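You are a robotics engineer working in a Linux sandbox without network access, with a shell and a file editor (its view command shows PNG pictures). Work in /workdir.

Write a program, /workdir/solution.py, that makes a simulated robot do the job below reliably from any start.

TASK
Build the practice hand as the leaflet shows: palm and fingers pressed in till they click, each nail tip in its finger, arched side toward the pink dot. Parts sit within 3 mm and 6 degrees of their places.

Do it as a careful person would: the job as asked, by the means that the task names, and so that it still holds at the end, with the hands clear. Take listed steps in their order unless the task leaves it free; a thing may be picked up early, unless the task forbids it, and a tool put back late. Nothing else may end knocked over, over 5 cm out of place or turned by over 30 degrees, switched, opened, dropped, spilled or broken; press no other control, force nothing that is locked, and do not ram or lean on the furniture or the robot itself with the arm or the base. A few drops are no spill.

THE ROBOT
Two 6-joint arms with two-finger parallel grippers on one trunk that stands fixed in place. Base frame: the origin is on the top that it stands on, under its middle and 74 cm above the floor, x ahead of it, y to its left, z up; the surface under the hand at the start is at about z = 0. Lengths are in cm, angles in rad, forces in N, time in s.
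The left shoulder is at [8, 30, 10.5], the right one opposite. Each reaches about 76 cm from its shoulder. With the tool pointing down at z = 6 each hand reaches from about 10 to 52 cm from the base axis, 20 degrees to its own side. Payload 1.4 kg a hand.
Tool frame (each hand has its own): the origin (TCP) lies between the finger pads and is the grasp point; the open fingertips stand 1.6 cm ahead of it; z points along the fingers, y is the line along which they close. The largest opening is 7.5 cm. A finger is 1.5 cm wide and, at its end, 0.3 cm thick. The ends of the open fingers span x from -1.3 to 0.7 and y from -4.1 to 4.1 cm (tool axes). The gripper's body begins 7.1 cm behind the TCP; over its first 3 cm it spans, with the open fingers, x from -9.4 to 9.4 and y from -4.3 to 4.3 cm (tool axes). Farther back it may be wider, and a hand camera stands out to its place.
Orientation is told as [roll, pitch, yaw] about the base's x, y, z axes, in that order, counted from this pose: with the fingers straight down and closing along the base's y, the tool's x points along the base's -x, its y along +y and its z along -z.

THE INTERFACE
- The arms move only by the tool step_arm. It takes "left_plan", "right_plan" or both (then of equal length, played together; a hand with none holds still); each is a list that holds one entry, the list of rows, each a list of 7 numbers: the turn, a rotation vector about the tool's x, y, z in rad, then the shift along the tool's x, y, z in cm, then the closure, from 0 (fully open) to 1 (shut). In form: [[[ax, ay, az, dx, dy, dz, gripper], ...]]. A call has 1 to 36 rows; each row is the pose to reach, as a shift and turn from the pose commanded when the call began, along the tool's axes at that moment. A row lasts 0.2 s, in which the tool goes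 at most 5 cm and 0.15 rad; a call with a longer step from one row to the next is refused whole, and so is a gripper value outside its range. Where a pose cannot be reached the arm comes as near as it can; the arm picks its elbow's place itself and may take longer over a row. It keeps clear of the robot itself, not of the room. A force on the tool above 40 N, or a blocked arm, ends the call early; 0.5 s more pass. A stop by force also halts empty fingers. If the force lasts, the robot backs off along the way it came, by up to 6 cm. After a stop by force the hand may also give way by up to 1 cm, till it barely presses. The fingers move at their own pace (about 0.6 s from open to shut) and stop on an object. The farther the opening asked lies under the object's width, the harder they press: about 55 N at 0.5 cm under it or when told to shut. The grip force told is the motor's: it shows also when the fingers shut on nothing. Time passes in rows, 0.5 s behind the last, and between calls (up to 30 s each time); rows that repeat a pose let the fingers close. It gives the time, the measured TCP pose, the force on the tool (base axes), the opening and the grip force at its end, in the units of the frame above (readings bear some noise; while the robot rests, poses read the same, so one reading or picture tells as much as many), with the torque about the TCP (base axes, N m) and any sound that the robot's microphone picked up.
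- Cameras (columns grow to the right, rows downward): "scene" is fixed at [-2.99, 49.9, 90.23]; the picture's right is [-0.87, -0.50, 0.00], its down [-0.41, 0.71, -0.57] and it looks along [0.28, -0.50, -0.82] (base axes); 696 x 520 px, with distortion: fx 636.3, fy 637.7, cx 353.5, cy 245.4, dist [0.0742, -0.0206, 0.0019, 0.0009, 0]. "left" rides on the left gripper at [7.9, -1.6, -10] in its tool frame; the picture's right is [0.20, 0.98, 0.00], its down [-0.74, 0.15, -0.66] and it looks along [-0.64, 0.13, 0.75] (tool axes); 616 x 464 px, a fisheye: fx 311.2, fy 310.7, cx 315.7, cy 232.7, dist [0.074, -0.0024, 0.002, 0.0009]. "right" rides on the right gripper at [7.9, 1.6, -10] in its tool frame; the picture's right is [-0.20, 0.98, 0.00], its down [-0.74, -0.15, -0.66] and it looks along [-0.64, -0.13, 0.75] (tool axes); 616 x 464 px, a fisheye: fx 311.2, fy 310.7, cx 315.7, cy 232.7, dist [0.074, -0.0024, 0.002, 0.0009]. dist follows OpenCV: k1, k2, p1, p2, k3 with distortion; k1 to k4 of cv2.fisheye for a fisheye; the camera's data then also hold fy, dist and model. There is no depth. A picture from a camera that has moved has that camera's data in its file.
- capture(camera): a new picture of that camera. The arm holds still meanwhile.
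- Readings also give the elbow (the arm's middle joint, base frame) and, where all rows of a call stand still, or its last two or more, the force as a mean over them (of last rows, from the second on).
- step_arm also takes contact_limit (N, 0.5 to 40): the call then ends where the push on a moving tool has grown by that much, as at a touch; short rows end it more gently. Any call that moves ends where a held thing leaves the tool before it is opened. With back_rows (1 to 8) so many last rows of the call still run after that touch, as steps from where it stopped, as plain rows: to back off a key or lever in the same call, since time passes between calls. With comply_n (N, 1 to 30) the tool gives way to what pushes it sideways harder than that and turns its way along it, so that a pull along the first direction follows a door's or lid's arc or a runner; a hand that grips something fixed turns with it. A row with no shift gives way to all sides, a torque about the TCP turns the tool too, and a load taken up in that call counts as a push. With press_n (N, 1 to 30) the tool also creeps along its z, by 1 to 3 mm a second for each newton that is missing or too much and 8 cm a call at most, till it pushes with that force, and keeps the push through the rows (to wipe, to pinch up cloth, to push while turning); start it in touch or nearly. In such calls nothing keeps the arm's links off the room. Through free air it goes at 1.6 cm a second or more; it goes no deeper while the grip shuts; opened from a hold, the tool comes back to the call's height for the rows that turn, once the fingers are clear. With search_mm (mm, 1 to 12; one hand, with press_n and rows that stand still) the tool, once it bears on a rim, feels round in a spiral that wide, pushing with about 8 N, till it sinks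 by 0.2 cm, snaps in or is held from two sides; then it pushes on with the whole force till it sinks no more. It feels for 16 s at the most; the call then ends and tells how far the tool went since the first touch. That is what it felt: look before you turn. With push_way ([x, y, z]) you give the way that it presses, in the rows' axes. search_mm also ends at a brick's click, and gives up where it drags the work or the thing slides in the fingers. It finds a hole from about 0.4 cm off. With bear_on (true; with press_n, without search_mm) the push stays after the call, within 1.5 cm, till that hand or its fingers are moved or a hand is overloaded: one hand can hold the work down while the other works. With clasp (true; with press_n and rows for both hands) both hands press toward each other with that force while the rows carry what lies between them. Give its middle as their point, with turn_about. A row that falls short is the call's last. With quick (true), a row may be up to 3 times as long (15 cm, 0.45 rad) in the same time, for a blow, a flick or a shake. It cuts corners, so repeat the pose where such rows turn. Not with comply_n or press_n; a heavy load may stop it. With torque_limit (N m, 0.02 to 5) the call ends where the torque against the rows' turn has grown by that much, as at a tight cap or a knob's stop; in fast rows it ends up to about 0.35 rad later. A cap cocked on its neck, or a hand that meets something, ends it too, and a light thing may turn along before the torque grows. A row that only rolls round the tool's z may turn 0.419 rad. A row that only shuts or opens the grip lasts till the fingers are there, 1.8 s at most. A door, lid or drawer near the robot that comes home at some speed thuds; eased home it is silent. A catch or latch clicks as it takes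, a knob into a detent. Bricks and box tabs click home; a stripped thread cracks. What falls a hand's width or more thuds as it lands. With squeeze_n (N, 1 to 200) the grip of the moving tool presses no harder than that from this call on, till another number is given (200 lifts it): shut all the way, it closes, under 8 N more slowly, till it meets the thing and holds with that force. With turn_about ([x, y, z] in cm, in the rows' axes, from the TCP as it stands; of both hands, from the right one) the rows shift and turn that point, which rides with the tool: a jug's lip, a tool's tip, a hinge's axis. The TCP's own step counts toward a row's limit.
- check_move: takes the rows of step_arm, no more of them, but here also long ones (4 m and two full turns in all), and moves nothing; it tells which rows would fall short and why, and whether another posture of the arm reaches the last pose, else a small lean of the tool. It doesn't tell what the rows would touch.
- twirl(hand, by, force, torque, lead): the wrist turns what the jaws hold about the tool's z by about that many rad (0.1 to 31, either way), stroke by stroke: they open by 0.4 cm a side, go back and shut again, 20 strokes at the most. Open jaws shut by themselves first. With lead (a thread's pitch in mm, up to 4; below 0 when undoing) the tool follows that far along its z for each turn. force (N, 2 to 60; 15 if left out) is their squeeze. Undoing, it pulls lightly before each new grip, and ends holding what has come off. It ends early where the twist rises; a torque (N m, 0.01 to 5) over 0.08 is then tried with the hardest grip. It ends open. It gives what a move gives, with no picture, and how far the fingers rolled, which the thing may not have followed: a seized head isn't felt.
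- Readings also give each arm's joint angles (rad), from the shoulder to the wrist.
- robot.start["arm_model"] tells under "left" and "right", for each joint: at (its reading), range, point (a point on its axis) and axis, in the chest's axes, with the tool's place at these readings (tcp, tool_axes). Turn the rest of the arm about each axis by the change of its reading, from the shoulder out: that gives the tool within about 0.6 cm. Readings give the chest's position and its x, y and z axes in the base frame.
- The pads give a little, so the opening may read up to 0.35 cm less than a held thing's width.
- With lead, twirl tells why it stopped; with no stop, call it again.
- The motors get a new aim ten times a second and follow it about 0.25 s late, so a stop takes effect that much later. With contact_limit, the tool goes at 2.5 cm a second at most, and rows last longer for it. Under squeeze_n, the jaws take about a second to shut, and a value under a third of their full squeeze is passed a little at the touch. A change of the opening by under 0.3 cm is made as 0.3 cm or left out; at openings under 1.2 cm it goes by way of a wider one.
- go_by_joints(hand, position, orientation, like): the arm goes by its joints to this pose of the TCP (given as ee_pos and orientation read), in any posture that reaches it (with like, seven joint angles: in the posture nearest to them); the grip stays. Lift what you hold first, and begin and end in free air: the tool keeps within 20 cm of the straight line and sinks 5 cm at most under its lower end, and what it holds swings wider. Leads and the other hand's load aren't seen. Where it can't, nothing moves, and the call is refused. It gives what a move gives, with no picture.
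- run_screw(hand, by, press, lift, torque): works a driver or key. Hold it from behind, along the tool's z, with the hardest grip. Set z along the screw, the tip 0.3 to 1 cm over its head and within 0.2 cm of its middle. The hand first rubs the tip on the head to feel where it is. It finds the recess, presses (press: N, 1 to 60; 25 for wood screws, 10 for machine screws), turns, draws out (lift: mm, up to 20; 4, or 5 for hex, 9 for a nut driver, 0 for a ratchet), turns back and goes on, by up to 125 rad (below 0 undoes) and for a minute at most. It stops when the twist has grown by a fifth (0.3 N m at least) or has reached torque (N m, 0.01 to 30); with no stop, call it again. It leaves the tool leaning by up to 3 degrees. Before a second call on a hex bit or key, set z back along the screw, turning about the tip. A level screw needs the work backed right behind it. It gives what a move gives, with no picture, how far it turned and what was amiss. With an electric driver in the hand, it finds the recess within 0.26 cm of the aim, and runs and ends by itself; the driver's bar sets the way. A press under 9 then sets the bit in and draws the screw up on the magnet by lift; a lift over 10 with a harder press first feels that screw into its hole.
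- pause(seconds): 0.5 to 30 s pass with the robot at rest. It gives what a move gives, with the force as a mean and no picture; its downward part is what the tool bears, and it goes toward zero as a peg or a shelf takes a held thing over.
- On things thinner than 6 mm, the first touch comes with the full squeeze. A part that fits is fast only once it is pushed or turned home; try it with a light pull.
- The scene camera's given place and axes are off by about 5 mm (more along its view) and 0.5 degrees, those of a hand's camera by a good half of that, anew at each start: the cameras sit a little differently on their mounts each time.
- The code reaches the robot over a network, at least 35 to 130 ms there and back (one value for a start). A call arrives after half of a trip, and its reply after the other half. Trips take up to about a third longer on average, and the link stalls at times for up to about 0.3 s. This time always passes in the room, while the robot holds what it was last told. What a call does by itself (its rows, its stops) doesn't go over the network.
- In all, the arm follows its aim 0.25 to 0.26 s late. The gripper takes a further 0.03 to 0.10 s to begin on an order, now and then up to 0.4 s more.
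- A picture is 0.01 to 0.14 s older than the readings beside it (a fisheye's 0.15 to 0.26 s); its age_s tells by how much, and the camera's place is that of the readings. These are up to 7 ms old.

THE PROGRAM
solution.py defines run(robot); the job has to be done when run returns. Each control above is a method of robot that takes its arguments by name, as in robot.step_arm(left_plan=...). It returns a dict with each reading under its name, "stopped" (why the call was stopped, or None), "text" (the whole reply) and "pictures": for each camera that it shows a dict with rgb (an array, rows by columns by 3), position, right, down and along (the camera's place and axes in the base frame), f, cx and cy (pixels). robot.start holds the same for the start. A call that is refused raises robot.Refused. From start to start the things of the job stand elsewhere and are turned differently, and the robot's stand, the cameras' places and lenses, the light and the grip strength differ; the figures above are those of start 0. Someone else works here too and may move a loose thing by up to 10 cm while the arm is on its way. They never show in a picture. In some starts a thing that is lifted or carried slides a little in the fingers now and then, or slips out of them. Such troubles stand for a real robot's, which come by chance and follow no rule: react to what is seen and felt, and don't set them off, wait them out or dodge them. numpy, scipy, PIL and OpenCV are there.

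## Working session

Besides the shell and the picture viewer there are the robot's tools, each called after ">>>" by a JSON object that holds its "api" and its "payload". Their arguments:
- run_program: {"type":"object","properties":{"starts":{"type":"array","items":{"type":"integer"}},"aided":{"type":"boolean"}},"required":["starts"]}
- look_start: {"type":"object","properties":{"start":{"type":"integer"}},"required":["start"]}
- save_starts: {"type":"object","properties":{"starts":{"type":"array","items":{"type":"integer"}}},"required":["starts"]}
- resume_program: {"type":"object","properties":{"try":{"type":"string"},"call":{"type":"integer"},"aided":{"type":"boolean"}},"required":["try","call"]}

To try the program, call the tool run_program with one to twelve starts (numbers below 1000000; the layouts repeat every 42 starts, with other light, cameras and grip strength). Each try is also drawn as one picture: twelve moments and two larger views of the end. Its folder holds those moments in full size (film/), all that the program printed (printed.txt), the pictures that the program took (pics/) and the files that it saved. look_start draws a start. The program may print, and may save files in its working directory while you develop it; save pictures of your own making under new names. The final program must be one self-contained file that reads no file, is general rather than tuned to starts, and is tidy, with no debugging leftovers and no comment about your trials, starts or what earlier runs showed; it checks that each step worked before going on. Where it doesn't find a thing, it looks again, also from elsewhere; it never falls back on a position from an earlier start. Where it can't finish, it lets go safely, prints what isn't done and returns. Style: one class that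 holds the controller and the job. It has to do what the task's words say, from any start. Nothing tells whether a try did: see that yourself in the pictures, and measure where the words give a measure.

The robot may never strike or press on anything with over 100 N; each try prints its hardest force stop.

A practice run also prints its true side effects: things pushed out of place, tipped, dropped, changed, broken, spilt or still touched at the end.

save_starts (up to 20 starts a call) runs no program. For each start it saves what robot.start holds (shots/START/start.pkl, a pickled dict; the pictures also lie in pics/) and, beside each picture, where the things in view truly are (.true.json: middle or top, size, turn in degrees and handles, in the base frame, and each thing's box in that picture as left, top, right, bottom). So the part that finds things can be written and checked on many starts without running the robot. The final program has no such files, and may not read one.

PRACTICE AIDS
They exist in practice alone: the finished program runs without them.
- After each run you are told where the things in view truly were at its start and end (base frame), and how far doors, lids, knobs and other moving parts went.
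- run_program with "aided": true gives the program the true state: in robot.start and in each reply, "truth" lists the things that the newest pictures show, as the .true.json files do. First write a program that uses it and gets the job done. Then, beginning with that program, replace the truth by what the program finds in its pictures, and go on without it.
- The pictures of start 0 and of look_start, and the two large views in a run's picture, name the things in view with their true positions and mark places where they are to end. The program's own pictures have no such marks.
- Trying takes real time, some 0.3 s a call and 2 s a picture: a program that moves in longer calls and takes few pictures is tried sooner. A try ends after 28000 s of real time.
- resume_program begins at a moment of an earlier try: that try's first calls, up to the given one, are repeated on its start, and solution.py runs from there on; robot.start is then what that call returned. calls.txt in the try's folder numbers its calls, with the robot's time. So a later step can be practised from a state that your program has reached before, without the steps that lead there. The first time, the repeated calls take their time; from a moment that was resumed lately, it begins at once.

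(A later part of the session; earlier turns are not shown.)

```bash
cd /workdir/dev; cat p70_hands.py
```

```text
    # ------------------------------------------------------------ taking and handing over

    def close_in(self, arm, part, hold):
        """Brings the jaws to a hold on a part, by sight."""
        def tool(back=0.0):
            return self.where(part) @ hold.T @ shift(0, 0, -back)

        subject = part.parent if self.is_rack(part.parent) else part
        eyes = [arm, part.parent] if self.is_arm(part.parent) else [arm]
        self.ready_jaws(arm, hold.opening)
        self.travel(arm, self.joints_for(arm, tool(4)), [self.joints_for(arm, tool())])
        if not (self.study(eyes, subject, self.family(part), SLIGHT)
                and (self.shows(part) or self.recognise(self.fit.pics, part, self.family(part), UNSEATED, [JARRED] * 12))):
            subject.sure = False
            raise Trouble(f"the {part.name} isn't where it was")
        subject.sure = True
        self.check_roll(subject)
        if self.room(arm, self.joints_for(arm, tool()), [part]) < -0.25:
            raise Trouble(f"no room for the jaws at the {part.name}")
        flip, trim = pose(rx(np.pi)), np.zeros(3)
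        run = self.run_up(arm, tool(2.2) @ flip, flip, oval(1, 1, 0, count=600))
        for start, back, near, strokes in ((3.2, 2.2, 0.4, 3), (2.2, 0, 0.2, 4)):
            for _ in range(strokes):
                if not self.peck(arm, np.array([tool(start), tool(back)]) @ shift(*trim), run):
                    self.shunned.append((arm, tool()))
                self.settle()
                miss = app(inv(tool(back)), self.where(arm)[:3, 3])
                print('   close_in miss', back, miss * 10)  # DEV
                trim -= 0.75 * miss * (1 if back or miss[2] > -0.5 else np.array([1, 1, 0]))
                if norm(miss) < near and abs(miss @ tool()[2, :3]) < 0.7 * near or norm(miss) > 3:
                    break
            if norm(miss) > 1.75 * near:
                self.glide(arm, tool(4))
                raise Trouble(f"the jaws don't get to the {part.name}")

    def grasp(self, arm, part, hold):
        if hold.flat:
            self.play({arm.name: [arm.aim + self.pushing(arm, arm.q, self.where(arm)[:3, 3], -force * Z) for force in (1, 2, 2.5, 2.5)]})
            print('   flat', app(self.where(arm), JAW_CORNERS[:2])[:, 2] * 10)  # DEV
        T = inv(self.where(arm)) @ self.where(part)
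        arm.closure = 1.0
        for squeeze, rows in ((5, 7), (hold.squeeze, 3)):
            self.play({arm.name: [arm.aim] * rows}, squeeze_n=squeeze)
        print('   grasp width', arm.opening, hold.width)  # DEV
        if hold.flat and EMPTY < arm.opening < 0.45:  # it has tipped up on its edge
            T, hold, part.arched = shift(0, 0, -0.45) @ T @ pose(rz(np.pi / 2)), SimpleNamespace(**dict(vars(hold), width=0.32)), 0.0
        if not max(hold.width - 0.7, EMPTY) < arm.opening < hold.width + 0.4:
            (part.parent or part).sure = False
            self.release(arm, hold.opening)
            raise Trouble(f"the jaws didn't close on the {part.name}")
        self.put(part, arm, shift(0, -app(T, hold.point)[1], 0) @ T, IN_SEAT)
        self.loosen(part, self.in_hand(part))
        arm.held, arm.hold = part, hold

    def release(self, arm, opening):
        """Opens the jaws and draws them back."""
        arm.held = arm.hold = None
        self.set_jaws(arm, opening)
        self.glide(arm, self.where(arm) @ shift(0, 0, -4))

    @staticmethod
    def in_hand(part, slide=1, pivot=1, twisted=1):
        """How far a held part may have slid, pivoted and twisted between the pads."""
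        into = adjoint(inv(part.T) @ shift(0.05, 0, 0.85))
        return into @ np.diag(np.square([0.15 * slide, 0.08, 0.15 * slide, 0.045 * twisted, 0.09 * pivot, 0.045 * twisted])) @ into.T

    def check_held(self, eyes, part, about=()):
        """Sees how a part sits in the jaws, where it may have slid; a nail held flat shows only to the other hand."""
        if part.parent.hold.width < 0.5 and len(eyes) == 1:
            return
        wider = [self.in_hand(part, 2, 4, 1), self.in_hand(part, 3, 2, 4)] * 14
        if not self.study(eyes, part, about, self.in_hand(part), wider):
            part.unseen += 1
            self.things["stand"].sure &= not about
            raise Trouble(f"the {part.name} doesn't show in the jaws")
        part.unseen = 0
        self.check_roll(part)

    def comes_along(self, arm, rack):
        """Lifts the held part a little, and tells whether it has jammed in its rack, which then rises with it."""
        family = self.family(rack)
        self.study([arm], rack, family, SLIGHT)
        start, slot = self.where(arm), (inv(rack.T) @ self.where(arm.held))[:3, 3] * [1, 1, 0]
        self.glide(arm, shift(0, 0, 0.65) @ start, pace=0.1)
        self.settle()
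        pics, memory, merits, into = [self.capture(arm.name)], self.memory(), [], adjoint(shift(*slot))
        for rise in (0, (self.where(arm) - start)[2, 3]):
            self.reframe(rack, shift(0, 0, rise))
            self.loosen(rack, into @ np.diag(np.square([0.1, 0.1, 0.01, 0.05 * rise, 0.1 * rise, 0.015])) @ into.T)
            fit = self.match(pics, family)
            merits.append(sum(item.count * item.score for item in fit.items) - 0.5 * fit.strain)
            self.seen(pics, fit, rack, 'j%.2f' % rise)  # DEV
            self.recall(memory)
        print('   jam', np.round(merits))  # DEV
        return merits[1] > merits[0] + 10

    def pick(self, arm, part, hold):
        place, source = SEATS[part.name], part.parent
        rise = 0.4 + (place.depth if source is self.things[place.base] else PEG)
        part.missed += 1
        self.close_in(arm, part, hold)
        self.grasp(arm, part, hold)
        start = self.where(arm)
        if self.is_rack(source) and self.comes_along(arm, source):
            self.glide(arm, start, pace=0.1)
            self.put(part, source, RACKED[part.name][1], IN_SEAT)
            source.sure = False
            self.release(arm, hold.opening)
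            raise Trouble(f"the {part.name} jams in its rack")
        part.clicked, part.pushed, part.unseen, part.missed = False, 0, 0, 0
        self.glide(arm, shift(0, 0, rise) @ start, pace=0.1)
        self.glide(arm, shift(0, 0, 2) @ self.where(arm))
        self.check_held([arm], part)

    def present_hold(self, arm):
        return SimpleNamespace(**dict(vars(arm.hold), T=inv(arm.held.T)))

    def hand_over(self, giver, plan):
        part, taker = giver.held, self.other(giver)
        self.travel(giver, self.joints_for(giver, plan.place @ plan.given.T))
        self.check_held([giver], part)
        self.close_in(taker, part, plan.taken)
        self.grasp(taker, part, plan.taken)
        self.release(giver, plan.given.opening)
        self.check_held([taker, giver], part)

    def lay_down(self, arm):
        """Sets the held part down on a free spot of the table."""
        part, hold = arm.held, self.present_hold(arm)
        for slant in (0.0, 0.3, 1.2):
            rest = self.resting_place(arm, part, hold, slant)
            if rest is not None:
                break
        else:
            raise Trouble(f"no way to set the {part.name} down")
        self.travel(arm, self.joints_for(arm, shift(0, 0, 4) @ rest @ hold.T))
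        self.glide(arm, shift(0, 0, -0.3) @ rest @ hold.T, pace=0.12)
        self.settle()
        rest[:2, 3] = self.where(part)[:2, 3]
        self.lay_found(part, rest, 0.4, 0.05)
        part.sure = False
        if slant or part.unseen:
            self.lose(part)
        self.release(arm, hold.opening)

    def shove(self, part):
        """Pushes a part that can't be taken as it lies."""
        plan, part.missed = part.parent is None and self.plan_shove(part), 0
        if not plan:
            raise Trouble(f"no way to take the {part.name}", 3)
        print('shove', plan.arm.name, '%.1f' % plan.cost, plan.stroke, fmt(twist(inv(self.where(part)) @ plan.after)))  # DEV
        self.close_in(plan.arm, part, plan.hold)
        end = shift(*plan.stroke) @ self.where(plan.arm)
        self.lay_found(part, plan.after, 1.0, 0.2)
        part.sure = False
        self.glide(plan.arm, end, pace=0.12)
        self.glide(plan.arm, shift(*-unit(plan.stroke)) @ end, shift(*(4 * Z - unit(plan.stroke))) @ end)
        self.ready_jaws(plan.arm, FULL_OPENING)

    # ------------------------------------------------------------ seating

    def run_up(self, arm, top, held, aside):
        """A joint motion to lead into a stroke down the z of `top`, so that no joint sticks or turns back in it."""
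        ends = self.joints_for(arm, top @ np.array([np.eye(4), shift(0, 0, -1)]) @ held)
        offsets = self.rng.uniform(-1, 1, (600, 6)) * [0.25, 0.25, 0.5, 0.04, 0.04, 0.06]
        offsets[:, :3] += 0.55 * aside + 1.3 * Z
        runs, slope = ends[0] - self.joints_for(arm, top @ nudge(offsets) @ held), ends[1] - ends[0]
        along = np.where(abs(slope) > 0.003, runs * np.sign(slope), abs(runs))
        merit = np.minimum(along / [0.012, 0.02, 0.02, 0.02, 0.02, 0.02], 1).sum(1)
        merit += 100 * np.minimum(margin(ends[0] - runs) - 0.02, 0) + 8 * np.minimum(self.room(arm, ends[0] - runs) - 0.4, 0)
        return runs[merit.argmax()]

    def peck(self, arm, tools, run):
        """One smooth stroke through two tool poses, after drawing back by the run-up."""
        lag = np.where(run < 0, *self.lags(arm, arm.q))
        top, bottom = self.joints_for(arm, tools, lag)
        back = np.linspace(arm.q, top, 3)[1:].tolist() + np.linspace(top, top - run, 4)[1:].tolist()
        stroke = np.linspace(top, bottom, max(5, int(3.5 * norm(tools[1, :3, 3] - tools[0, :3, 3]))))[1:]
        rows = np.vstack([back, top - run, np.linspace(top - run, top, 7)[1:], stroke, bottom])
        return self.play({arm.name: np.vstack([self.led(arm, rows[:6]), rows[6:] + lag])})

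    def offset(self, part):
        return twist(inv(self.seat_pose(part)) @ self.where(part))

    def is_in(self, part):
        offset = self.offset(part)
        return offset[2] < SEATS[part.name].depth - 0.3 and norm(offset[:2]) < 0.33

    def is_askew(self, part):
        """Whether a part stands in its seat in a way that pressing doesn't mend."""
        return abs(self.offset(part)[5]) > 0.5

    def wriggle(self, arm, part):
        """Bears lightly on a part that has caught the rim of its seat, and turns it to and fro till it slips in."""
        start = self.where(part)
        give = self.pushing(arm, arm.q, start[:3, 3], -3 * Z)
        for before, after in zip((0, 1, -1, 2, -2, 3), (1, -1, 2, -2, 3, -3)):
            tools = start @ pose(rz(0.05 * np.linspace(before, after, 5)[1:])) @ inv(part.T)
            self.play({arm.name: np.clip(self.led(arm, self.joints_for(arm, tools)) + give, LOW, HIGH)})
            print('   wriggle', after, fmt(self.offset(part) - SEATS[part.name].depth * np.eye(6)[2]))  # DEV
            if self.is_in(part) or norm(self.offset(part)[:2]) > 0.3:
                break

    def square_up(self, arm, part):
        """Turns a part that stands in its seat to the middle of its play."""
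        turned = pose(rz(-np.clip(self.offset(part)[5], -0.05, 0.05) * np.linspace(0.25, 1, 4)))
        self.follow({arm.name: self.joints_for(arm, self.where(part) @ turned @ inv(part.T))}, 0.12, learn=False)
        print('   square', fmt(self.offset(part)))  # DEV

    def enter(self, arm, part, eyes):
        """Pecks at a seat till the part is in its mouth, correcting by sight after each stroke."""
        place, trim, aloft = SEATS[part.name], np.zeros(6), True
        about = self.family(self.things[place.base])
        mouth = shift(0, 0, place.depth)
        run = self.run_up(arm, self.seat_pose(part) @ mouth, inv(part.T), place.aside)
        for attempt in range(10):
            heights, front = ((0.8, 0.4), 2 * place.lean) if aloft else ((0.25, -0.65), 0)
            around = 0.05 * np.sqrt(max(attempt - 3, 0)) * (rz(2.4 * attempt) @ X)
            frames = self.seat_pose(part) @ mouth @ pose(None, np.outer(heights, Z) - front * Y + around)
            self.peck(arm, frames @ nudge(trim) @ shift(0, 0 if aloft else place.lean, 0) @ inv(part.T), run)
            self.settle()
            miss = twist(inv(frames[1]) @ self.where(part))
            self.recognise([self.capture(eye.name) for eye in eyes], part, about, self.in_hand(part))
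            offset = self.offset(part) - twist(mouth)
            print('   peck', attempt, 'miss', fmt(miss), 'off', fmt(offset))  # DEV
            if not aloft and not self.is_in(part) and offset[2] < -0.06 and norm(offset[:2]) < 0.15:
                self.wriggle(arm, part)
            if self.is_in(part):
                return
            if offset[2] > (1.6 if aloft else 0.6) or norm(trim[:3]) > 2.5 or (aloft and attempt == 3):
                break
            trim -= 0.7 * miss * (1 if aloft else np.array([1, 1, 0, 0, 0, 0.5]))
            aloft &= norm(miss[:3]) > 0.5
        self.glide(arm, shift(0, 0, 2.5) @ self.where(arm))
        self.things["stand"].sure &= place.base != "stand"
        raise Trouble(f"the {part.name} doesn't go into its place")

    def press(self, arm, tool, point, forces):
        """Bears down on a point in ever harder pulses, till a click is heard or the tool slides past its due pose."""
        q, self.sounds = self.joints_for(arm, tool), []
        give, most = self.pushing(arm, q, point, -Z), LONGEST_LEAD / self.compliance(arm, q, point)
        for force in np.unique(np.minimum(forces, most)):
            pulse = np.r_[np.arange(2, force - 2, 3.5), force, force - 1, force, np.arange(force - 3, 2, -4.5), 2, 2]
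            whole = self.play({arm.name: np.clip(q + pulse[:, None] * give, LOW, HIGH)})
            print('   press %.0f' % force, 'c %.2f' % (24 / most), (self.where(arm) - tool)[:3, 3] * 10, self.sounds)  # DEV
            if "snap" in self.sounds or not whole or (tool - self.where(arm))[2, 3] > 0.45:
                break

    def clicked(self):
        return [sound for sound in self.sounds if sound != "thud"][-1:] == ["snap"]

    def insert(self, arm):
        part, other = arm.held, self.other(arm)
        place = SEATS[part.name]
        base = self.things[place.base]
        turned = part.kind.turns[self.place_costs(arm, part, [self.present_hold(arm)]).argmin()]
        self.reframe(part, inv(turned))

        def tool(height, aside=0.0, yaw=0.0):
            return self.seat_pose(part) @ pose(rz(yaw), height * Z + aside * place.aside) @ inv(part.T)

        way = self.joints_for(arm, np.array([tool(place.depth + 2.3, 1.5), tool(place.depth), tool(0), tool(0) @ shift(0, 0, -4)]))
        self.travel(arm, way[0], way)
        mouth = self.seat_pose(part) @ shift(0, 0, place.depth)
        points = app(mouth, np.stack(grid([-0.6, 0.6], [-0.5], [0.1, 0.8, 1.5]), -1))
        own = unit((tool(place.depth) @ self.cameras[arm.name].T)[:3, 3] - mouth[:3, 3])
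        for reach in ((11, 20), (20, 28)):
            if self.watch(other, points, reach, (0.15, 0.9), [part], self.arm_balls(arm, way),
                          lambda ways: norm(np.cross(ways, own)) - 0.5 * ways @ mouth[:3, 1]):
                break
        eyes, about = [arm, other], self.family(base)
        self.check_held(eyes, part, about)
        if not self.shows(base):
            self.things["stand"].sure = False
            raise Trouble(f"the {base.name} isn't where it was")
        self.glide(arm, tool(place.depth + 1.5, 0.5))
        self.sounds, part.maybe_seated = [], True
        self.enter(arm, part, eyes)
        for attempt in range(3):
            height, yaw = self.offset(part)[[2, 5]]
            ease = 0.2 * (attempt > 0 and height < place.depth - 0.8)
            self.follow({arm.name: self.line(arm, tool(height + ease, 0, yaw), tool(-0.3, 0, yaw))}, 0.12, learn=False)
            self.study(eyes, part, about, self.in_hand(part))
            print('   down', fmt(self.offset(part)))  # DEV
            if self.offset(part)[2] < 0.4:
                break
        height = self.offset(part)[2]
        if not self.is_in(part) or (part.kind.tamps and height > 0.4):
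            self.glide(arm, shift(0, 0, place.depth + 2 - height) @ self.where(arm))
            raise Trouble(f"the {part.name} doesn't slide into its place")
        if abs(self.offset(part)[5]) > 0.017 and not self.clicked() and not part.kind.tamps:
            self.square_up(arm, part)
        if place.clicks and not self.clicked():
            self.press(arm, shift(0, 0, -height) @ self.where(arm), self.seat_pose(part)[:3, 3], GRIP_FORCES)
        self.put(part, base, place.T, UNSEATED)
        self.release(arm, arm.hold.opening)
        self.settle()
        self.judge([self.capture(eye.name) for eye in eyes], part, height)

    def judge(self, pics, part, highest):
        """Sees whether a part is in its seat, how high it stands there, and whether it is home."""
        place, heights = SEATS[part.name], np.arange(0, max(highest, 0) + 0.25, 0.35)
        base, merits = self.things[place.base], []
        for height in heights:
            self.put(part, base, place.T @ shift(0, 0, height), UNSEATED)
            merits.append(self.quality(self.match(pics, self.family(part)), part) if len(heights) > 1 else 1)
        self.put(part, base, place.T @ shift(0, 0, heights[np.argmax(merits)]), UNSEATED)
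        if not self.recognise(pics, part, self.family(part), UNSEATED):
            self.lose(part)
            raise Trouble(f"the {part.name} doesn't show in its place")
        offset = self.offset(part)
        print('   released', fmt(offset), self.sounds)  # DEV
        part.sure, part.clicked = True, self.clicked() or (part.clicked and "pop" not in self.sounds)
        part.home = part.clicked if place.clicks else offset[2] < 0.15
        part.home &= norm(offset[:3]) < 0.3 and norm(offset[3:5]) < 0.1 and (part.clicked or not self.is_askew(part))
        part.home &= not part.kind.tamps or (part.pushed > 0 and offset[3] < 0.026)
        if not part.home or part.kind.tamps:
            self.check_roll(part)
        if part.home:
            self.put(part, base, place.T, IN_SEAT)

    def inspect_seat(self, part):
        """Takes a fresh look at a part's seat, with a free hand."""
        place, seat = SEATS[part.name], self.seat_pose(part)
        family = self.family(self.things[place.base])
        pic = self.look_at(app(seat, part.kind.balls[:, :3]), (14, 24), (0.1, 0.6), family,
                           lambda ways: 1.5 * (place.lean > 0) * abs(ways @ seat[:3, 0]) - ways @ seat[:3, 1])
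        if pic is None:
            raise Trouble(f"no view of the {part.name}'s place")
        self.judge([pic], part, place.depth)

    def tamp(self, arm, part, push):
        """Eases a nail back against its bed, which stands it upright and square."""
        face, held, trim = self.seat_pose(part) @ push.face, shift(0, 0, -HOVER) @ inv(push.face) @ push.T, np.zeros(3)
        run = self.run_up(arm, face @ shift(0, 0, HOVER), held, np.zeros(3))
        for gap in (0.3, -0.15, -0.15):
            self.peck(arm, face @ pose(None, np.outer((gap + HOVER, gap), Z) + trim) @ held, run)
            self.settle()
            miss = (inv(face) @ self.where(arm) @ inv(held))[:3, 3] - gap * Z
            print('   tamp', gap, miss * 10)  # DEV
            if gap < 0 and miss[2] < 0.15:
                break
            trim -= 0.7 * miss
        self.glide(arm, face @ shift(0, 0, 0.3) @ held, pace=0.03)

    def push_home(self, part):
        """Presses with shut jaws on the top of a part that stands in its seat, or on the front of a nail that is down."""
        place, height = SEATS[part.name], self.offset(part)[2]
        pushes = part.kind.tamps if part.kind.tamps and height < 0.15 else part.kind.pushes
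        costs = {hand: self.push_costs(arm, part, pushes) for hand, arm in self.arms.items()}
        arm = self.arms[min(costs, key=lambda hand: costs[hand].min())]
        if not np.isfinite(costs[arm.name].min()):
            part.pushed, part.sure = part.pushed + 1, False
            raise Trouble(f"no way to press on the {part.name}")
        push = pushes[costs[arm.name].argmin()]
        print('   push', arm.name, '%.1f' % costs[arm.name].min(), push.T[:3, 2], push.T[:3, 0])  # DEV
        self.close_in(arm, part, push)
        part.pushed, part.sure, face = part.pushed + 1, False, self.where(part) @ push.face
        if pushes is part.kind.tamps:
            self.tamp(arm, part, push)
        else:
            tool = shift(0, 0, -HOVER - height) @ self.where(part) @ push.T
            self.follow({arm.name: self.line(arm, tool)}, 0.1, learn=False)
            self.press(arm, tool, face[:3, 3], TOP_FORCES if place.clicks else (4,))
        clear = shift(*1.5 * face[:3, 2]) @ self.where(arm)
        self.glide(arm, clear, clear @ shift(0, 0, -3))
        self.inspect_seat(part)
```

```bash
cd /workdir/dev; cat p50_control.py
```

```text
# ---------------------------------------------------------------- the robot and its job

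# What an arm's readings leave out, joint by joint: a fixed offset, give under torque, slack and a
# rest that changes with posture; then the shift and turn of its base. Means and deviations.
ARM_ERROR = np.array([[0] * 6, [1, 1, 0.5, 3, 5, 1], [-2.2, 0, 0, -0.2, 0, -1], [0] * 6, [0] * 6]) / 1000
ARM_DOUBT = np.array([[20, 25, 30, 35, 35, 35], [0.5, 0.5, 0.5, 1.5, 2, 1], [0.8] * 6, [1.5, 1.5, 1.5, 3, 3, 3],
                      [800, 800, 800, 15, 15, 15]]) / 1000
FRICTION_LAG = np.array([[5, 5, 5, 7, 7, 10], [0, 1.7, 1.9, 7, 7, 0]]) / 1000  # rad unloaded, and per N m
PICTURE_DOUBT = np.array([0.012] * 3 + [0.002] * 3)
EMPTY = 0.07  # jaws that shut further hold nothing
HANDOVER_COST, TRIES, ROLL_MARGIN = 2.5, 18, 10
GRIP_FORCES, TOP_FORCES, LONGEST_LEAD = (10, 15, 19, 23, 27), (15, 20, 24, 28, 32, 36), 24.0
UNSEATED = np.diag(np.square([0.05, 0.05, 0.2, 0.05, 0.05, 0.05]))
JARRED = np.diag(np.square([0.1, 0.1, 0.35, 0.22, 0.15, 0.1]))
SLIGHT = np.diag(np.square([0.1, 0.1, 0.02, 0.01, 0.01, 0.02]))


class Trouble(Exception):
    """A step went wrong, and is to be tried again; a grave one counts as several tries."""

    def __init__(self, text, weight=1):
        super().__init__(text)
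        self.weight = weight


class HandBuilder:
    """Drives both arms, keeps an estimate of where everything is, and builds the practice hand."""

    def __init__(self, robot):
        self.robot, self.rng = robot, np.random.default_rng(0)
        self.spread = np.zeros((0, 0))  # covariance of all that is estimated
        self.arms, self.things, self.cameras = {}, {}, {}
        for hand in SIDE:
            arm = SimpleNamespace(name=hand, error=ARM_ERROR.copy(), slot=self.new_slot(ARM_DOUBT.ravel()),
                                  q=None, aim=None, closure=0.0, opening=FULL_OPENING, held=None, hold=None,
                                  synced=False, friction=np.outer([-1, 1], np.ones(6)), lead=np.zeros(6))
            self.arms[hand] = arm
            self.cameras[hand] = self.new_body(hand, None, arm, nominal_mount(hand), [0.25] * 3 + [0.004] * 3)
        for name, shape in KINDS.items():
            self.things[name] = self.new_body(name, shape)
        for name, (rack, T) in RACKED.items():
            self.put(self.things[name], self.things[rack], T, IN_SEAT)
        self.unseen = [LOW_THINGS, LEAFLET_ZONE, *CORNER_WALLS]  # what may stand in the way, for all that is known
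        self.shunned = []  # hands and tool poses at which something went wrong
        self.sounds, self.fit = [], None
        self.lenses = robot.start["pictures"]
        self.gains = {name: np.ones(3) for name in self.cameras}
        self.read(robot.start)

    # ------------------------------------------------------------ the estimate

    def new_slot(self, doubt):
        size = len(self.spread)
        self.spread = np.pad(self.spread, (0, len(doubt)))
        self.spread[size:, size:] = np.diag(np.square(doubt))
        return slice(size, size + len(doubt))

    def new_body(self, name, kind, parent=None, T=None, doubt=(0,) * 6):
        """Something with a pose T on its parent (a body, an arm or the table); None while it isn't found."""
        return SimpleNamespace(name=name, kind=kind, parent=parent, T=T, slot=self.new_slot(doubt),
                               last=OPEN_TABLE, merit=0.0, arched=np.inf, sure=False, may_have_rolled=False, fell=False,
                               maybe_seated=False, clicked=False, pushed=0, unseen=0, missed=0, home=False)

    def put(self, body, parent, T, doubt):
        """Sets a body anew; its doubt is six deviations or a covariance, in its own frame."""
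        body.parent, body.T = parent, T
        self.spread[body.slot] = self.spread[:, body.slot] = 0
        self.loosen(body, doubt)

    def loosen(self, body, doubt):
        self.spread[body.slot, body.slot] += doubt if np.ndim(doubt) == 2 else np.diag(np.square(doubt))

    def reframe(self, body, T):
        """Takes a body to lie at T from where it was thought to lie, as surely as before."""
        into = adjoint(inv(T))
        body.T, self.spread = body.T @ T, self.spread.copy()
        self.spread[body.slot] = into @ self.spread[body.slot]
        self.spread[:, body.slot] = self.spread[:, body.slot] @ into.T

    def lay(self, body, T, far, turned, rolled=0.01, tilted=0.004):
        """Sets a body on the table, unsure by `far` along it, `turned` about the upright, `rolled` about its own z."""
        into = np.kron(np.eye(2), T[:3, :3].T)
        doubt = into @ np.diag(np.square([far, far, 4 * tilted, tilted, tilted, turned])) @ into.T
        doubt[5, 5] += rolled ** 2
        self.put(body, None, T, doubt)

    def lose(self, thing):
        """Gives up a thing's place; one that fell just over its rack may have dropped back into it."""
        thing.last, held = self.where(thing)[:3, 3], self.is_arm(thing.parent)
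        thing.parent, thing.T, thing.sure, thing.home, thing.fell = None, None, False, False, True
        if held and thing.name in RACKED:
            rack, T = self.things[RACKED[thing.name][0]], RACKED[thing.name][1]
            if self.is_found(rack) and norm((self.where(rack) @ T)[:3, 3] - thing.last) < 4:
                self.put(thing, rack, T, IN_SEAT)
                rack.sure = False

    def is_arm(self, body):
        return any(body is arm for arm in self.arms.values())

    @staticmethod
    def is_rack(body):
        return body is not None and body.name.endswith("rack")

    def other(self, arm):
        return self.arms[OTHER[arm.name]]

    @staticmethod
    def error_terms(arm, q, lag):
        ones = np.ones_like(q)
        return np.stack([ones, weight_torque(arm.name, q) - STIFFNESS * lag, ones * np.tanh(lag / 0.004), ones], -2)

    def true_joints(self, arm, q, lag=0.0):
        return q + (self.error_terms(arm, q, lag) * arm.error[:4]).sum(-2)

    @staticmethod
    def base_error(arm):
        base = shift(*shoulder(arm.name))
        return base @ nudge(arm.error[4]) @ inv(base)

    def tool_pose(self, arm, q, lag=0.0):
        return self.base_error(arm) @ fk(arm.name, self.true_joints(arm, q, lag))

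    def joints_for(self, arm, T, lag=0.0):
        """The joint readings at which the tool truly stands at T."""
        q = ik(arm.name, inv(self.base_error(arm)) @ T)
        return q - (self.error_terms(arm, q - arm.error[0], lag) * arm.error[:4]).sum(-2)

    def where(self, body):
        if body is None:
            return np.eye(4)
        if self.is_arm(body):
            return self.tool_pose(body, body.q, body.aim - body.q)
        return self.where(body.parent) @ body.T

    def sway(self, body):
        """How a body moves in the base frame with each estimated number."""
        if body is None:
            return np.zeros((6, len(self.spread)))
        if self.is_arm(body):
            rates, lag = self.sway(None), body.aim - body.q
            joints = jacobian(body.name, self.true_joints(body, body.q, lag), np.zeros(3))
            rates[:, body.slot] = np.hstack([joints * term for term in self.error_terms(body, body.q, lag)]
                                            + [adjoint(shift(*shoulder(body.name)))])
            return rates
        rates = self.sway(body.parent)
        rates[:, body.slot] += adjoint(self.where(body))
        return rates

    def relative_sway(self, body, reference):
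        return adjoint(inv(self.where(body))) @ (self.sway(body) - self.sway(reference))

    def correct(self, change):
        for arm in self.arms.values():
            arm.error = arm.error + change[arm.slot].reshape(5, 6)
        for body in [*self.cameras.values(), *self.things.values()]:
            if body.T is not None:
                body.T = body.T @ nudge(change[body.slot])

    def memory(self):
        return (self.spread.copy(), [(arm, arm.error) for arm in self.arms.values()],
                [(body, body.T) for body in [*self.cameras.values(), *self.things.values()]])

    def recall(self, memory):
        self.spread = memory[0].copy()
        for arm, error in memory[1]:
            arm.error = error
        for body, T in memory[2]:
            body.T = T

    def found(self):
        return [thing for thing in self.things.values() if self.is_found(thing)]

    def is_found(self, body):
        return body is None or self.is_arm(body) or (body.T is not None and self.is_found(body.parent))

    # ------------------------------------------------------------ seeing

    def capture(self, name):
        return self.develop(name, self.robot.capture(camera=name)["pictures"][name])

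    def develop(self, name, pic):
        soft = cv2.GaussianBlur(pic["rgb"].astype(np.float32), (0, 0), 0.6) * self.gains[name].astype(np.float32)
        return dict(pic, name=name, soft=soft, grain=grain(soft))

    def stage(self, pic):
        """Lists in a picture all that is expected in it, in the camera's frame."""
        into = inv(self.where(self.cameras[pic["name"]]))
        shapes = [(arm, gripper_mesh(arm.opening)) for arm in self.arms.values()]
        shapes += [(thing, thing.kind.mesh) for thing in self.found()]
        pic["items"] = [SimpleNamespace(body=body, mesh=mesh, T=into @ self.where(body), pic=pic)
                        for body, mesh in shapes]
        balls = [self.arm_balls(arm, arm.q)[JAW_BALLS:] for arm in self.arms.values() if arm.name != pic["name"]]
        pic["balls"] = carried(into, np.vstack(balls + [filled(ROBOT_BODY[:2])]))
        return pic["items"]

    def match(self, pics, bodies, moved_by=None):
        """Fits bodies to pictures that were taken as the robot now stands; the estimate stays as it is."""
        items = [item for pic in pics for item in self.stage(pic) if any(item.body is body for body in bodies)
                 and in_picture(pic, project(pic, app(item.T, item.mesh.corners[::3]))).any()]
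        fit = SimpleNamespace(pics=pics, items=items, change=np.zeros(len(self.spread)), gained=0.0, strain=0.0)
        if items:
            A = np.vstack([self.relative_sway(item.body, self.cameras[item.pic["name"]]) for item in items])
            shared = self.spread @ A.T
            spread = A @ shared + np.diag(np.tile(PICTURE_DOUBT ** 2, len(items)))
            expected = np.zeros(len(A)) if moved_by is None else -A @ moved_by
            motions, weight = fit_items(items, expected, spread)
            pull = np.linalg.solve(spread, motions - expected)
            fit.change, fit.strain = shared @ pull - (0 if moved_by is None else moved_by), pull @ (motions - expected)
            fit.gained = shared @ np.linalg.solve(np.eye(len(A)) + weight @ spread, weight) @ shared.T
        return fit

    def accept(self, fit):
        self.correct(fit.change)
        self.spread = self.spread - fit.gained
        self.spread = (self.spread + self.spread.T) / 2

    # ------------------------------------------------------------ free space

    def arm_balls(self, arm, q, openings=None):
        gripper = gripper_balls(arm.name, *(openings or [arm.opening]))
        q, base = self.true_joints(arm, q), self.base_error(arm)
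        links = link_balls(arm.name, q)
        links[..., :3] = links[..., :3] @ base[:3, :3].T + base[:3, 3]
        return np.concatenate([carried(base @ fk(arm.name, q), gripper), links], -2)

    def rides_on(self, body, carrier):
        return body is carrier or (body is not None and not self.is_arm(body) and self.rides_on(body.parent, carrier))

    def obstacles(self, arm, ignore=()):
        things = [t for t in self.found() if not self.rides_on(t, arm) and not any(t is i for i in ignore)]
        return FIXTURES + self.unseen + [s for thing in things for s in placed(thing.kind.prisms, self.where(thing))]

    def room(self, arm, q, ignore=(), openings=None, partner=None):
        """The gap that postures leave to the table, the things and the robot itself, both truly and as it reads."""
        other = self.other(arm)
        jaws, body, links = np.split(self.arm_balls(arm, q, openings), [-LINK_BALLS - BODY_BALLS, -LINK_BALLS], -2)
        if arm.held is not None and not any(arm.held is i for i in ignore):
            jaws = np.concatenate([carried(self.tool_pose(arm, q) @ arm.held.T, arm.held.kind.balls), jaws], -2)
        balls = np.concatenate([jaws, np.concatenate([body, links[..., 4:, :]], -2) + [0, 0, 0, 0.7]], -2)
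        partner = self.arm_balls(other, other.q) if partner is None else partner
        read = carried(fk(arm.name, q), np.vstack([jaw_balls(max(openings or [arm.opening]))[::5], gripper_balls(arm.name)]))
        return np.min([gap_to_table(balls), gap_to_prisms(balls, self.obstacles(arm, ignore), 3.0), gap_to_balls(balls, partner, 3.0),
                       gap_to_own_arm(np.concatenate([jaws[..., ::5, :], body], -2), links),
                       gap_to_own_arm(read, link_balls(arm.name, q)), gap_to_prisms(read, KEEP_OUT, 3.0),
                       gap_to_balls(read, link_balls(other.name, other.q)[:2], 4.8) - 1.8], 0)

    # ------------------------------------------------------------ moving

    def read(self, reply):
        self.reply = reply
        self.sounds += re.findall("snap|pop|thud", str(reply.get("heard")))
        for hand, arm in self.arms.items():
            R = Rotation.from_euler("xyz", reply[hand + "_orientation"]).as_matrix() @ DOWN
            q, arm.opening = ik(hand, pose(R, reply[hand + "_ee_pos"])), reply[hand + "_grip_width"]
            if arm.q is not None:
                keep, rest = np.exp(-max(norm(q - arm.q) - 0.004, 0) / 0.8), np.arange(18, 24) + arm.slot.start
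                arm.error[3] *= keep
                self.spread[rest] *= keep
                self.spread[:, rest] *= keep
                self.spread[rest, rest] += (1 - keep ** 2) * ARM_DOUBT[3] ** 2
            arm.q = q
            if not arm.synced:
                arm.aim, arm.lead = q, np.zeros(6)
        return reply

    def sync(self, arm):
        """Gives the arm its present pose as its aim, so that later rows count from a known pose."""
        T = fk(arm.name, arm.q)
        try:
            reply = self.robot.go_by_joints(hand=arm.name, position=T[:3, 3].tolist(),
                                            orientation=Rotation.from_matrix(T[:3, :3] @ DOWN).as_euler("xyz").tolist())
        except self.robot.Refused:
            return
        arm.aim, arm.synced = arm.q, not reply["stopped"]
        self.read(reply)

    def play(self, aims, **options):
        """Sends rows of joint aims, by hand; tells whether all of them were played."""
        for hand in aims:
            if not self.arms[hand].synced:
                self.sync(self.arms[hand])
        aims = {hand: self.short_rows(self.arms[hand], rows) for hand, rows in aims.items()}
        count = max(len(rows) for rows in aims.values())
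        for first in range(0, count, 36):
            plans = {}
            for hand, rows in aims.items():
                arm = self.arms[hand]
                rows = rows[np.minimum(np.arange(first, min(first + 36, count)), len(rows) - 1)]
                steps = twist(inv(fk(hand, arm.aim)) @ fk(hand, rows))
                plans[hand + "_plan"] = [np.c_[steps[:, 3:], steps[:, :3], np.full(len(rows), arm.closure)].tolist()]
                arm.aim = rows[-1]
            reply = self.robot.step_arm(**plans, **options)
            whole = not reply["stopped"] and not any(re.search("out of reach|leant on", key) and hand in key
                                                     for key in reply for hand in aims)
            for hand in aims:
                self.arms[hand].synced &= whole
            self.read(reply)
            self.check_holds()
            if not whole:
                return False
        return True

    def check_holds(self):
        stopped = str(self.reply["stopped"])
        for arm in self.arms.values():
            part = arm.held
            if part is not None and (arm.opening < EMPTY or ("left the tool" in stopped and f"({arm.name} " in stopped)):
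                arm.held = arm.hold = None
                if part.parent is arm:
                    self.lose(part)
                    raise Trouble(f"the {part.name} slipped out of the {arm.name} hand")

    @staticmethod
    def short_rows(arm, rows):
        """Splits the rows that would step too far."""
        rows = np.vstack([arm.aim, rows])
        T = fk(arm.name, rows)
        steps = twist(inv(T[:-1]) @ T[1:])
        sizes = np.maximum(norm(steps[:, :3]) / 4.9, norm(steps[:, 3:]) / 0.147)
        parts = np.where(sizes < 1, 1, np.ceil(1.3 * sizes)).astype(int)
        return np.vstack([np.linspace(a, b, n + 1)[1:] for a, b, n in zip(rows, rows[1:], parts)])

    @staticmethod
    def paced(arm, way, pace):
        """Rows along a way through joint space, easing in and out; at pace 1 they are nearly the longest allowed."""
        way = np.vstack([way[:1]] + [between(a, b, 0.02) for a, b in zip(way, way[1:])])
        T = fk(arm.name, way)
        steps = twist(inv(T[:-1]) @ T[1:])
        costs = np.max([norm(steps[:, :3]) / 4.2, norm(steps[:, 3:]) / 0.125, abs(np.diff(way, axis=0)).max(1) / 0.16], 0)
        marks = np.r_[0, np.cumsum(costs + 1e-9)]
        count = int(np.ceil(marks[-1] / pace)) + 2
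        speeds = np.minimum(np.minimum(np.arange(1, count + 1), np.arange(count, 0, -1)) * 0.5, 1)
        speeds[[0, -1]] = 0.35
        at = np.cumsum(speeds) / speeds.sum() * marks[-1]
        return np.stack([np.interp(at, marks, joint) for joint in way.T], -1)

    @staticmethod
    def lags(arm, q):
        """How far friction holds each joint back on its way down and on its way up."""
        return arm.friction * (FRICTION_LAG[0] + FRICTION_LAG[1] * abs(weight_torque(arm.name, q)))

    def led(self, arm, rows):
        """Aims that run ahead of the wanted joint angles by what friction holds each joint back."""
        aims, last = [], arm.q
        arm.lead = np.clip(arm.aim - arm.q, *self.lags(arm, arm.q))
        for q in rows:
            arm.lead = np.clip(arm.lead + 6 * (q - last), *self.lags(arm, q))
            aims.append(q + arm.lead)
            last = q
        return aims

    def follow(self, ways, pace=1.0, hold=2, learn=True):
        """Takes arms from where they are along ways through joint space; if hindered, they back off."""
        aims, moving, tracks = {}, {}, {}
        for hand, way in ways.items():
            arm = self.arms[hand]
            if not arm.synced:
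                self.sync(arm)
            way = np.vstack([arm.q, way])
            moving[hand], tracks[hand] = way[-1] - way[-2], self.paced(arm, way, pace)
            rows = self.led(arm, tracks[hand])
            aims[hand] = rows + rows[-1:] * hold
        whole = self.play(aims)
        for hand in () if whole else ways:
            reached = norm(tracks[hand] - self.arms[hand].q).argmin()
            self.play({hand: tracks[hand][reached::-1][:int(5 / pace)]})
        for hand in ways if whole and learn else ():
            arm = self.arms[hand]
            seen = np.clip(abs(arm.friction) * (arm.aim - arm.q) / self.lags(arm, arm.q), 0.3, 2)
            for friction, share, sign in zip(arm.friction, seen, (-1, 1)):
                friction += 0.2 * (sign * share - friction) * (sign * moving[hand] > 0.03)
        return whole

    def rest_postures(self, arm):
        s = SIDE[arm.name]
        return np.array([[yaw * s, q2, q3, q4, 0, 0] for yaw in (0.5, 0, -0.5)
                         for q2, q3, q4 in ((-0.5, 1.6, 1.0), (0.0, 1.1, 1.2))])

    def route(self, arm, goal):
        ends = self.tool_pose(arm, np.array([arm.q, goal]))
        exits = self.joints_for(arm, np.vstack([shift(0, 0, up) @ ends @ shift(0, 0, -back)
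                                                for up, back in ((0, 4), (0, 8), (4, 0), (8, 0), (5, 5))]))
        vias = np.vstack([exits[margin(exits) > 0.05], self.rest_postures(arm)])
        return find_route(arm.q, goal, lambda q: self.room(arm, q), vias, self.rng)

    def park(self, arm):
        rest = self.rest_postures(arm)[0]
        if abs(arm.q - rest).max() > 0.05:
            way, other = self.route(arm, rest), self.other(arm)
            if way is None and other.held is None:
                clear = self.route(other, self.rest_postures(other)[0])
                way = clear and self.follow({other.name: clear}) and self.route(arm, rest)
            if not way or not self.follow({arm.name: way}, hold=0, learn=False):
                raise Trouble(f"the {arm.name} arm can't go to its rest")

    def travel(self, arm, goal, onward=()):
        """Takes an arm to a posture; the other makes way if it stands near that or the onward postures."""
        other = self.other(arm)
        if margin(goal) < -0.01 or self.room(arm, goal, partner=NOBODY) < -0.1:
            raise Trouble(f"no room for the {arm.name} arm")
        balls = self.arm_balls(arm, np.vstack([goal, *onward]))
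        if other.held is None and gap_to_balls(balls, self.arm_balls(other, other.q)).min() < 2.5:
            self.park(other)
        way = self.route(arm, goal)
        if way is None and other.held is None:
            self.park(other)
            way = self.route(arm, goal)
        if way is None:
            raise Trouble(f"no free way for the {arm.name} arm")
        if not self.follow({arm.name: way}):
            self.shunned.append((arm, self.tool_pose(arm, goal)))
            raise Trouble(f"the {arm.name} arm was stopped: {self.reply['stopped']}")

    def line(self, arm, *corners):
        """Joint angles that take the tool straight from pose to pose, beginning where it is."""
        poses = [self.where(arm)]
        for corner in corners:
            start, step = poses[-1], twist(inv(poses[-1]) @ corner)
            count = 1 + int(norm(step[:3]) / 0.5 + norm(step[3:]) / 0.05)
            poses += list(start @ nudge(np.linspace(0, 1, count + 1)[1:, None] * step))
        return np.clip(self.joints_for(arm, np.array(poses[1:])), LOW, HIGH)

    def glide(self, arm, *corners, pace=0.2):
        if not self.follow({arm.name: self.line(arm, *corners)}, pace, learn=False):
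            raise Trouble(f"the {arm.name} arm didn't get all the way")

    def ready_jaws(self, arm, opening):
        """Opens or shuts empty jaws where they meet nothing."""
        if abs(opening - arm.opening) > 0.2:
            if self.room(arm, arm.q, openings=list(np.linspace(arm.opening, opening, 4))) < 0.8:
                self.park(arm)
            self.set_jaws(arm, opening)

    def set_jaws(self, arm, opening):
        arm.closure = float(np.clip(1 - opening / FULL_OPENING, 0, 1))
        self.play({arm.name: [arm.aim] * 2})
```

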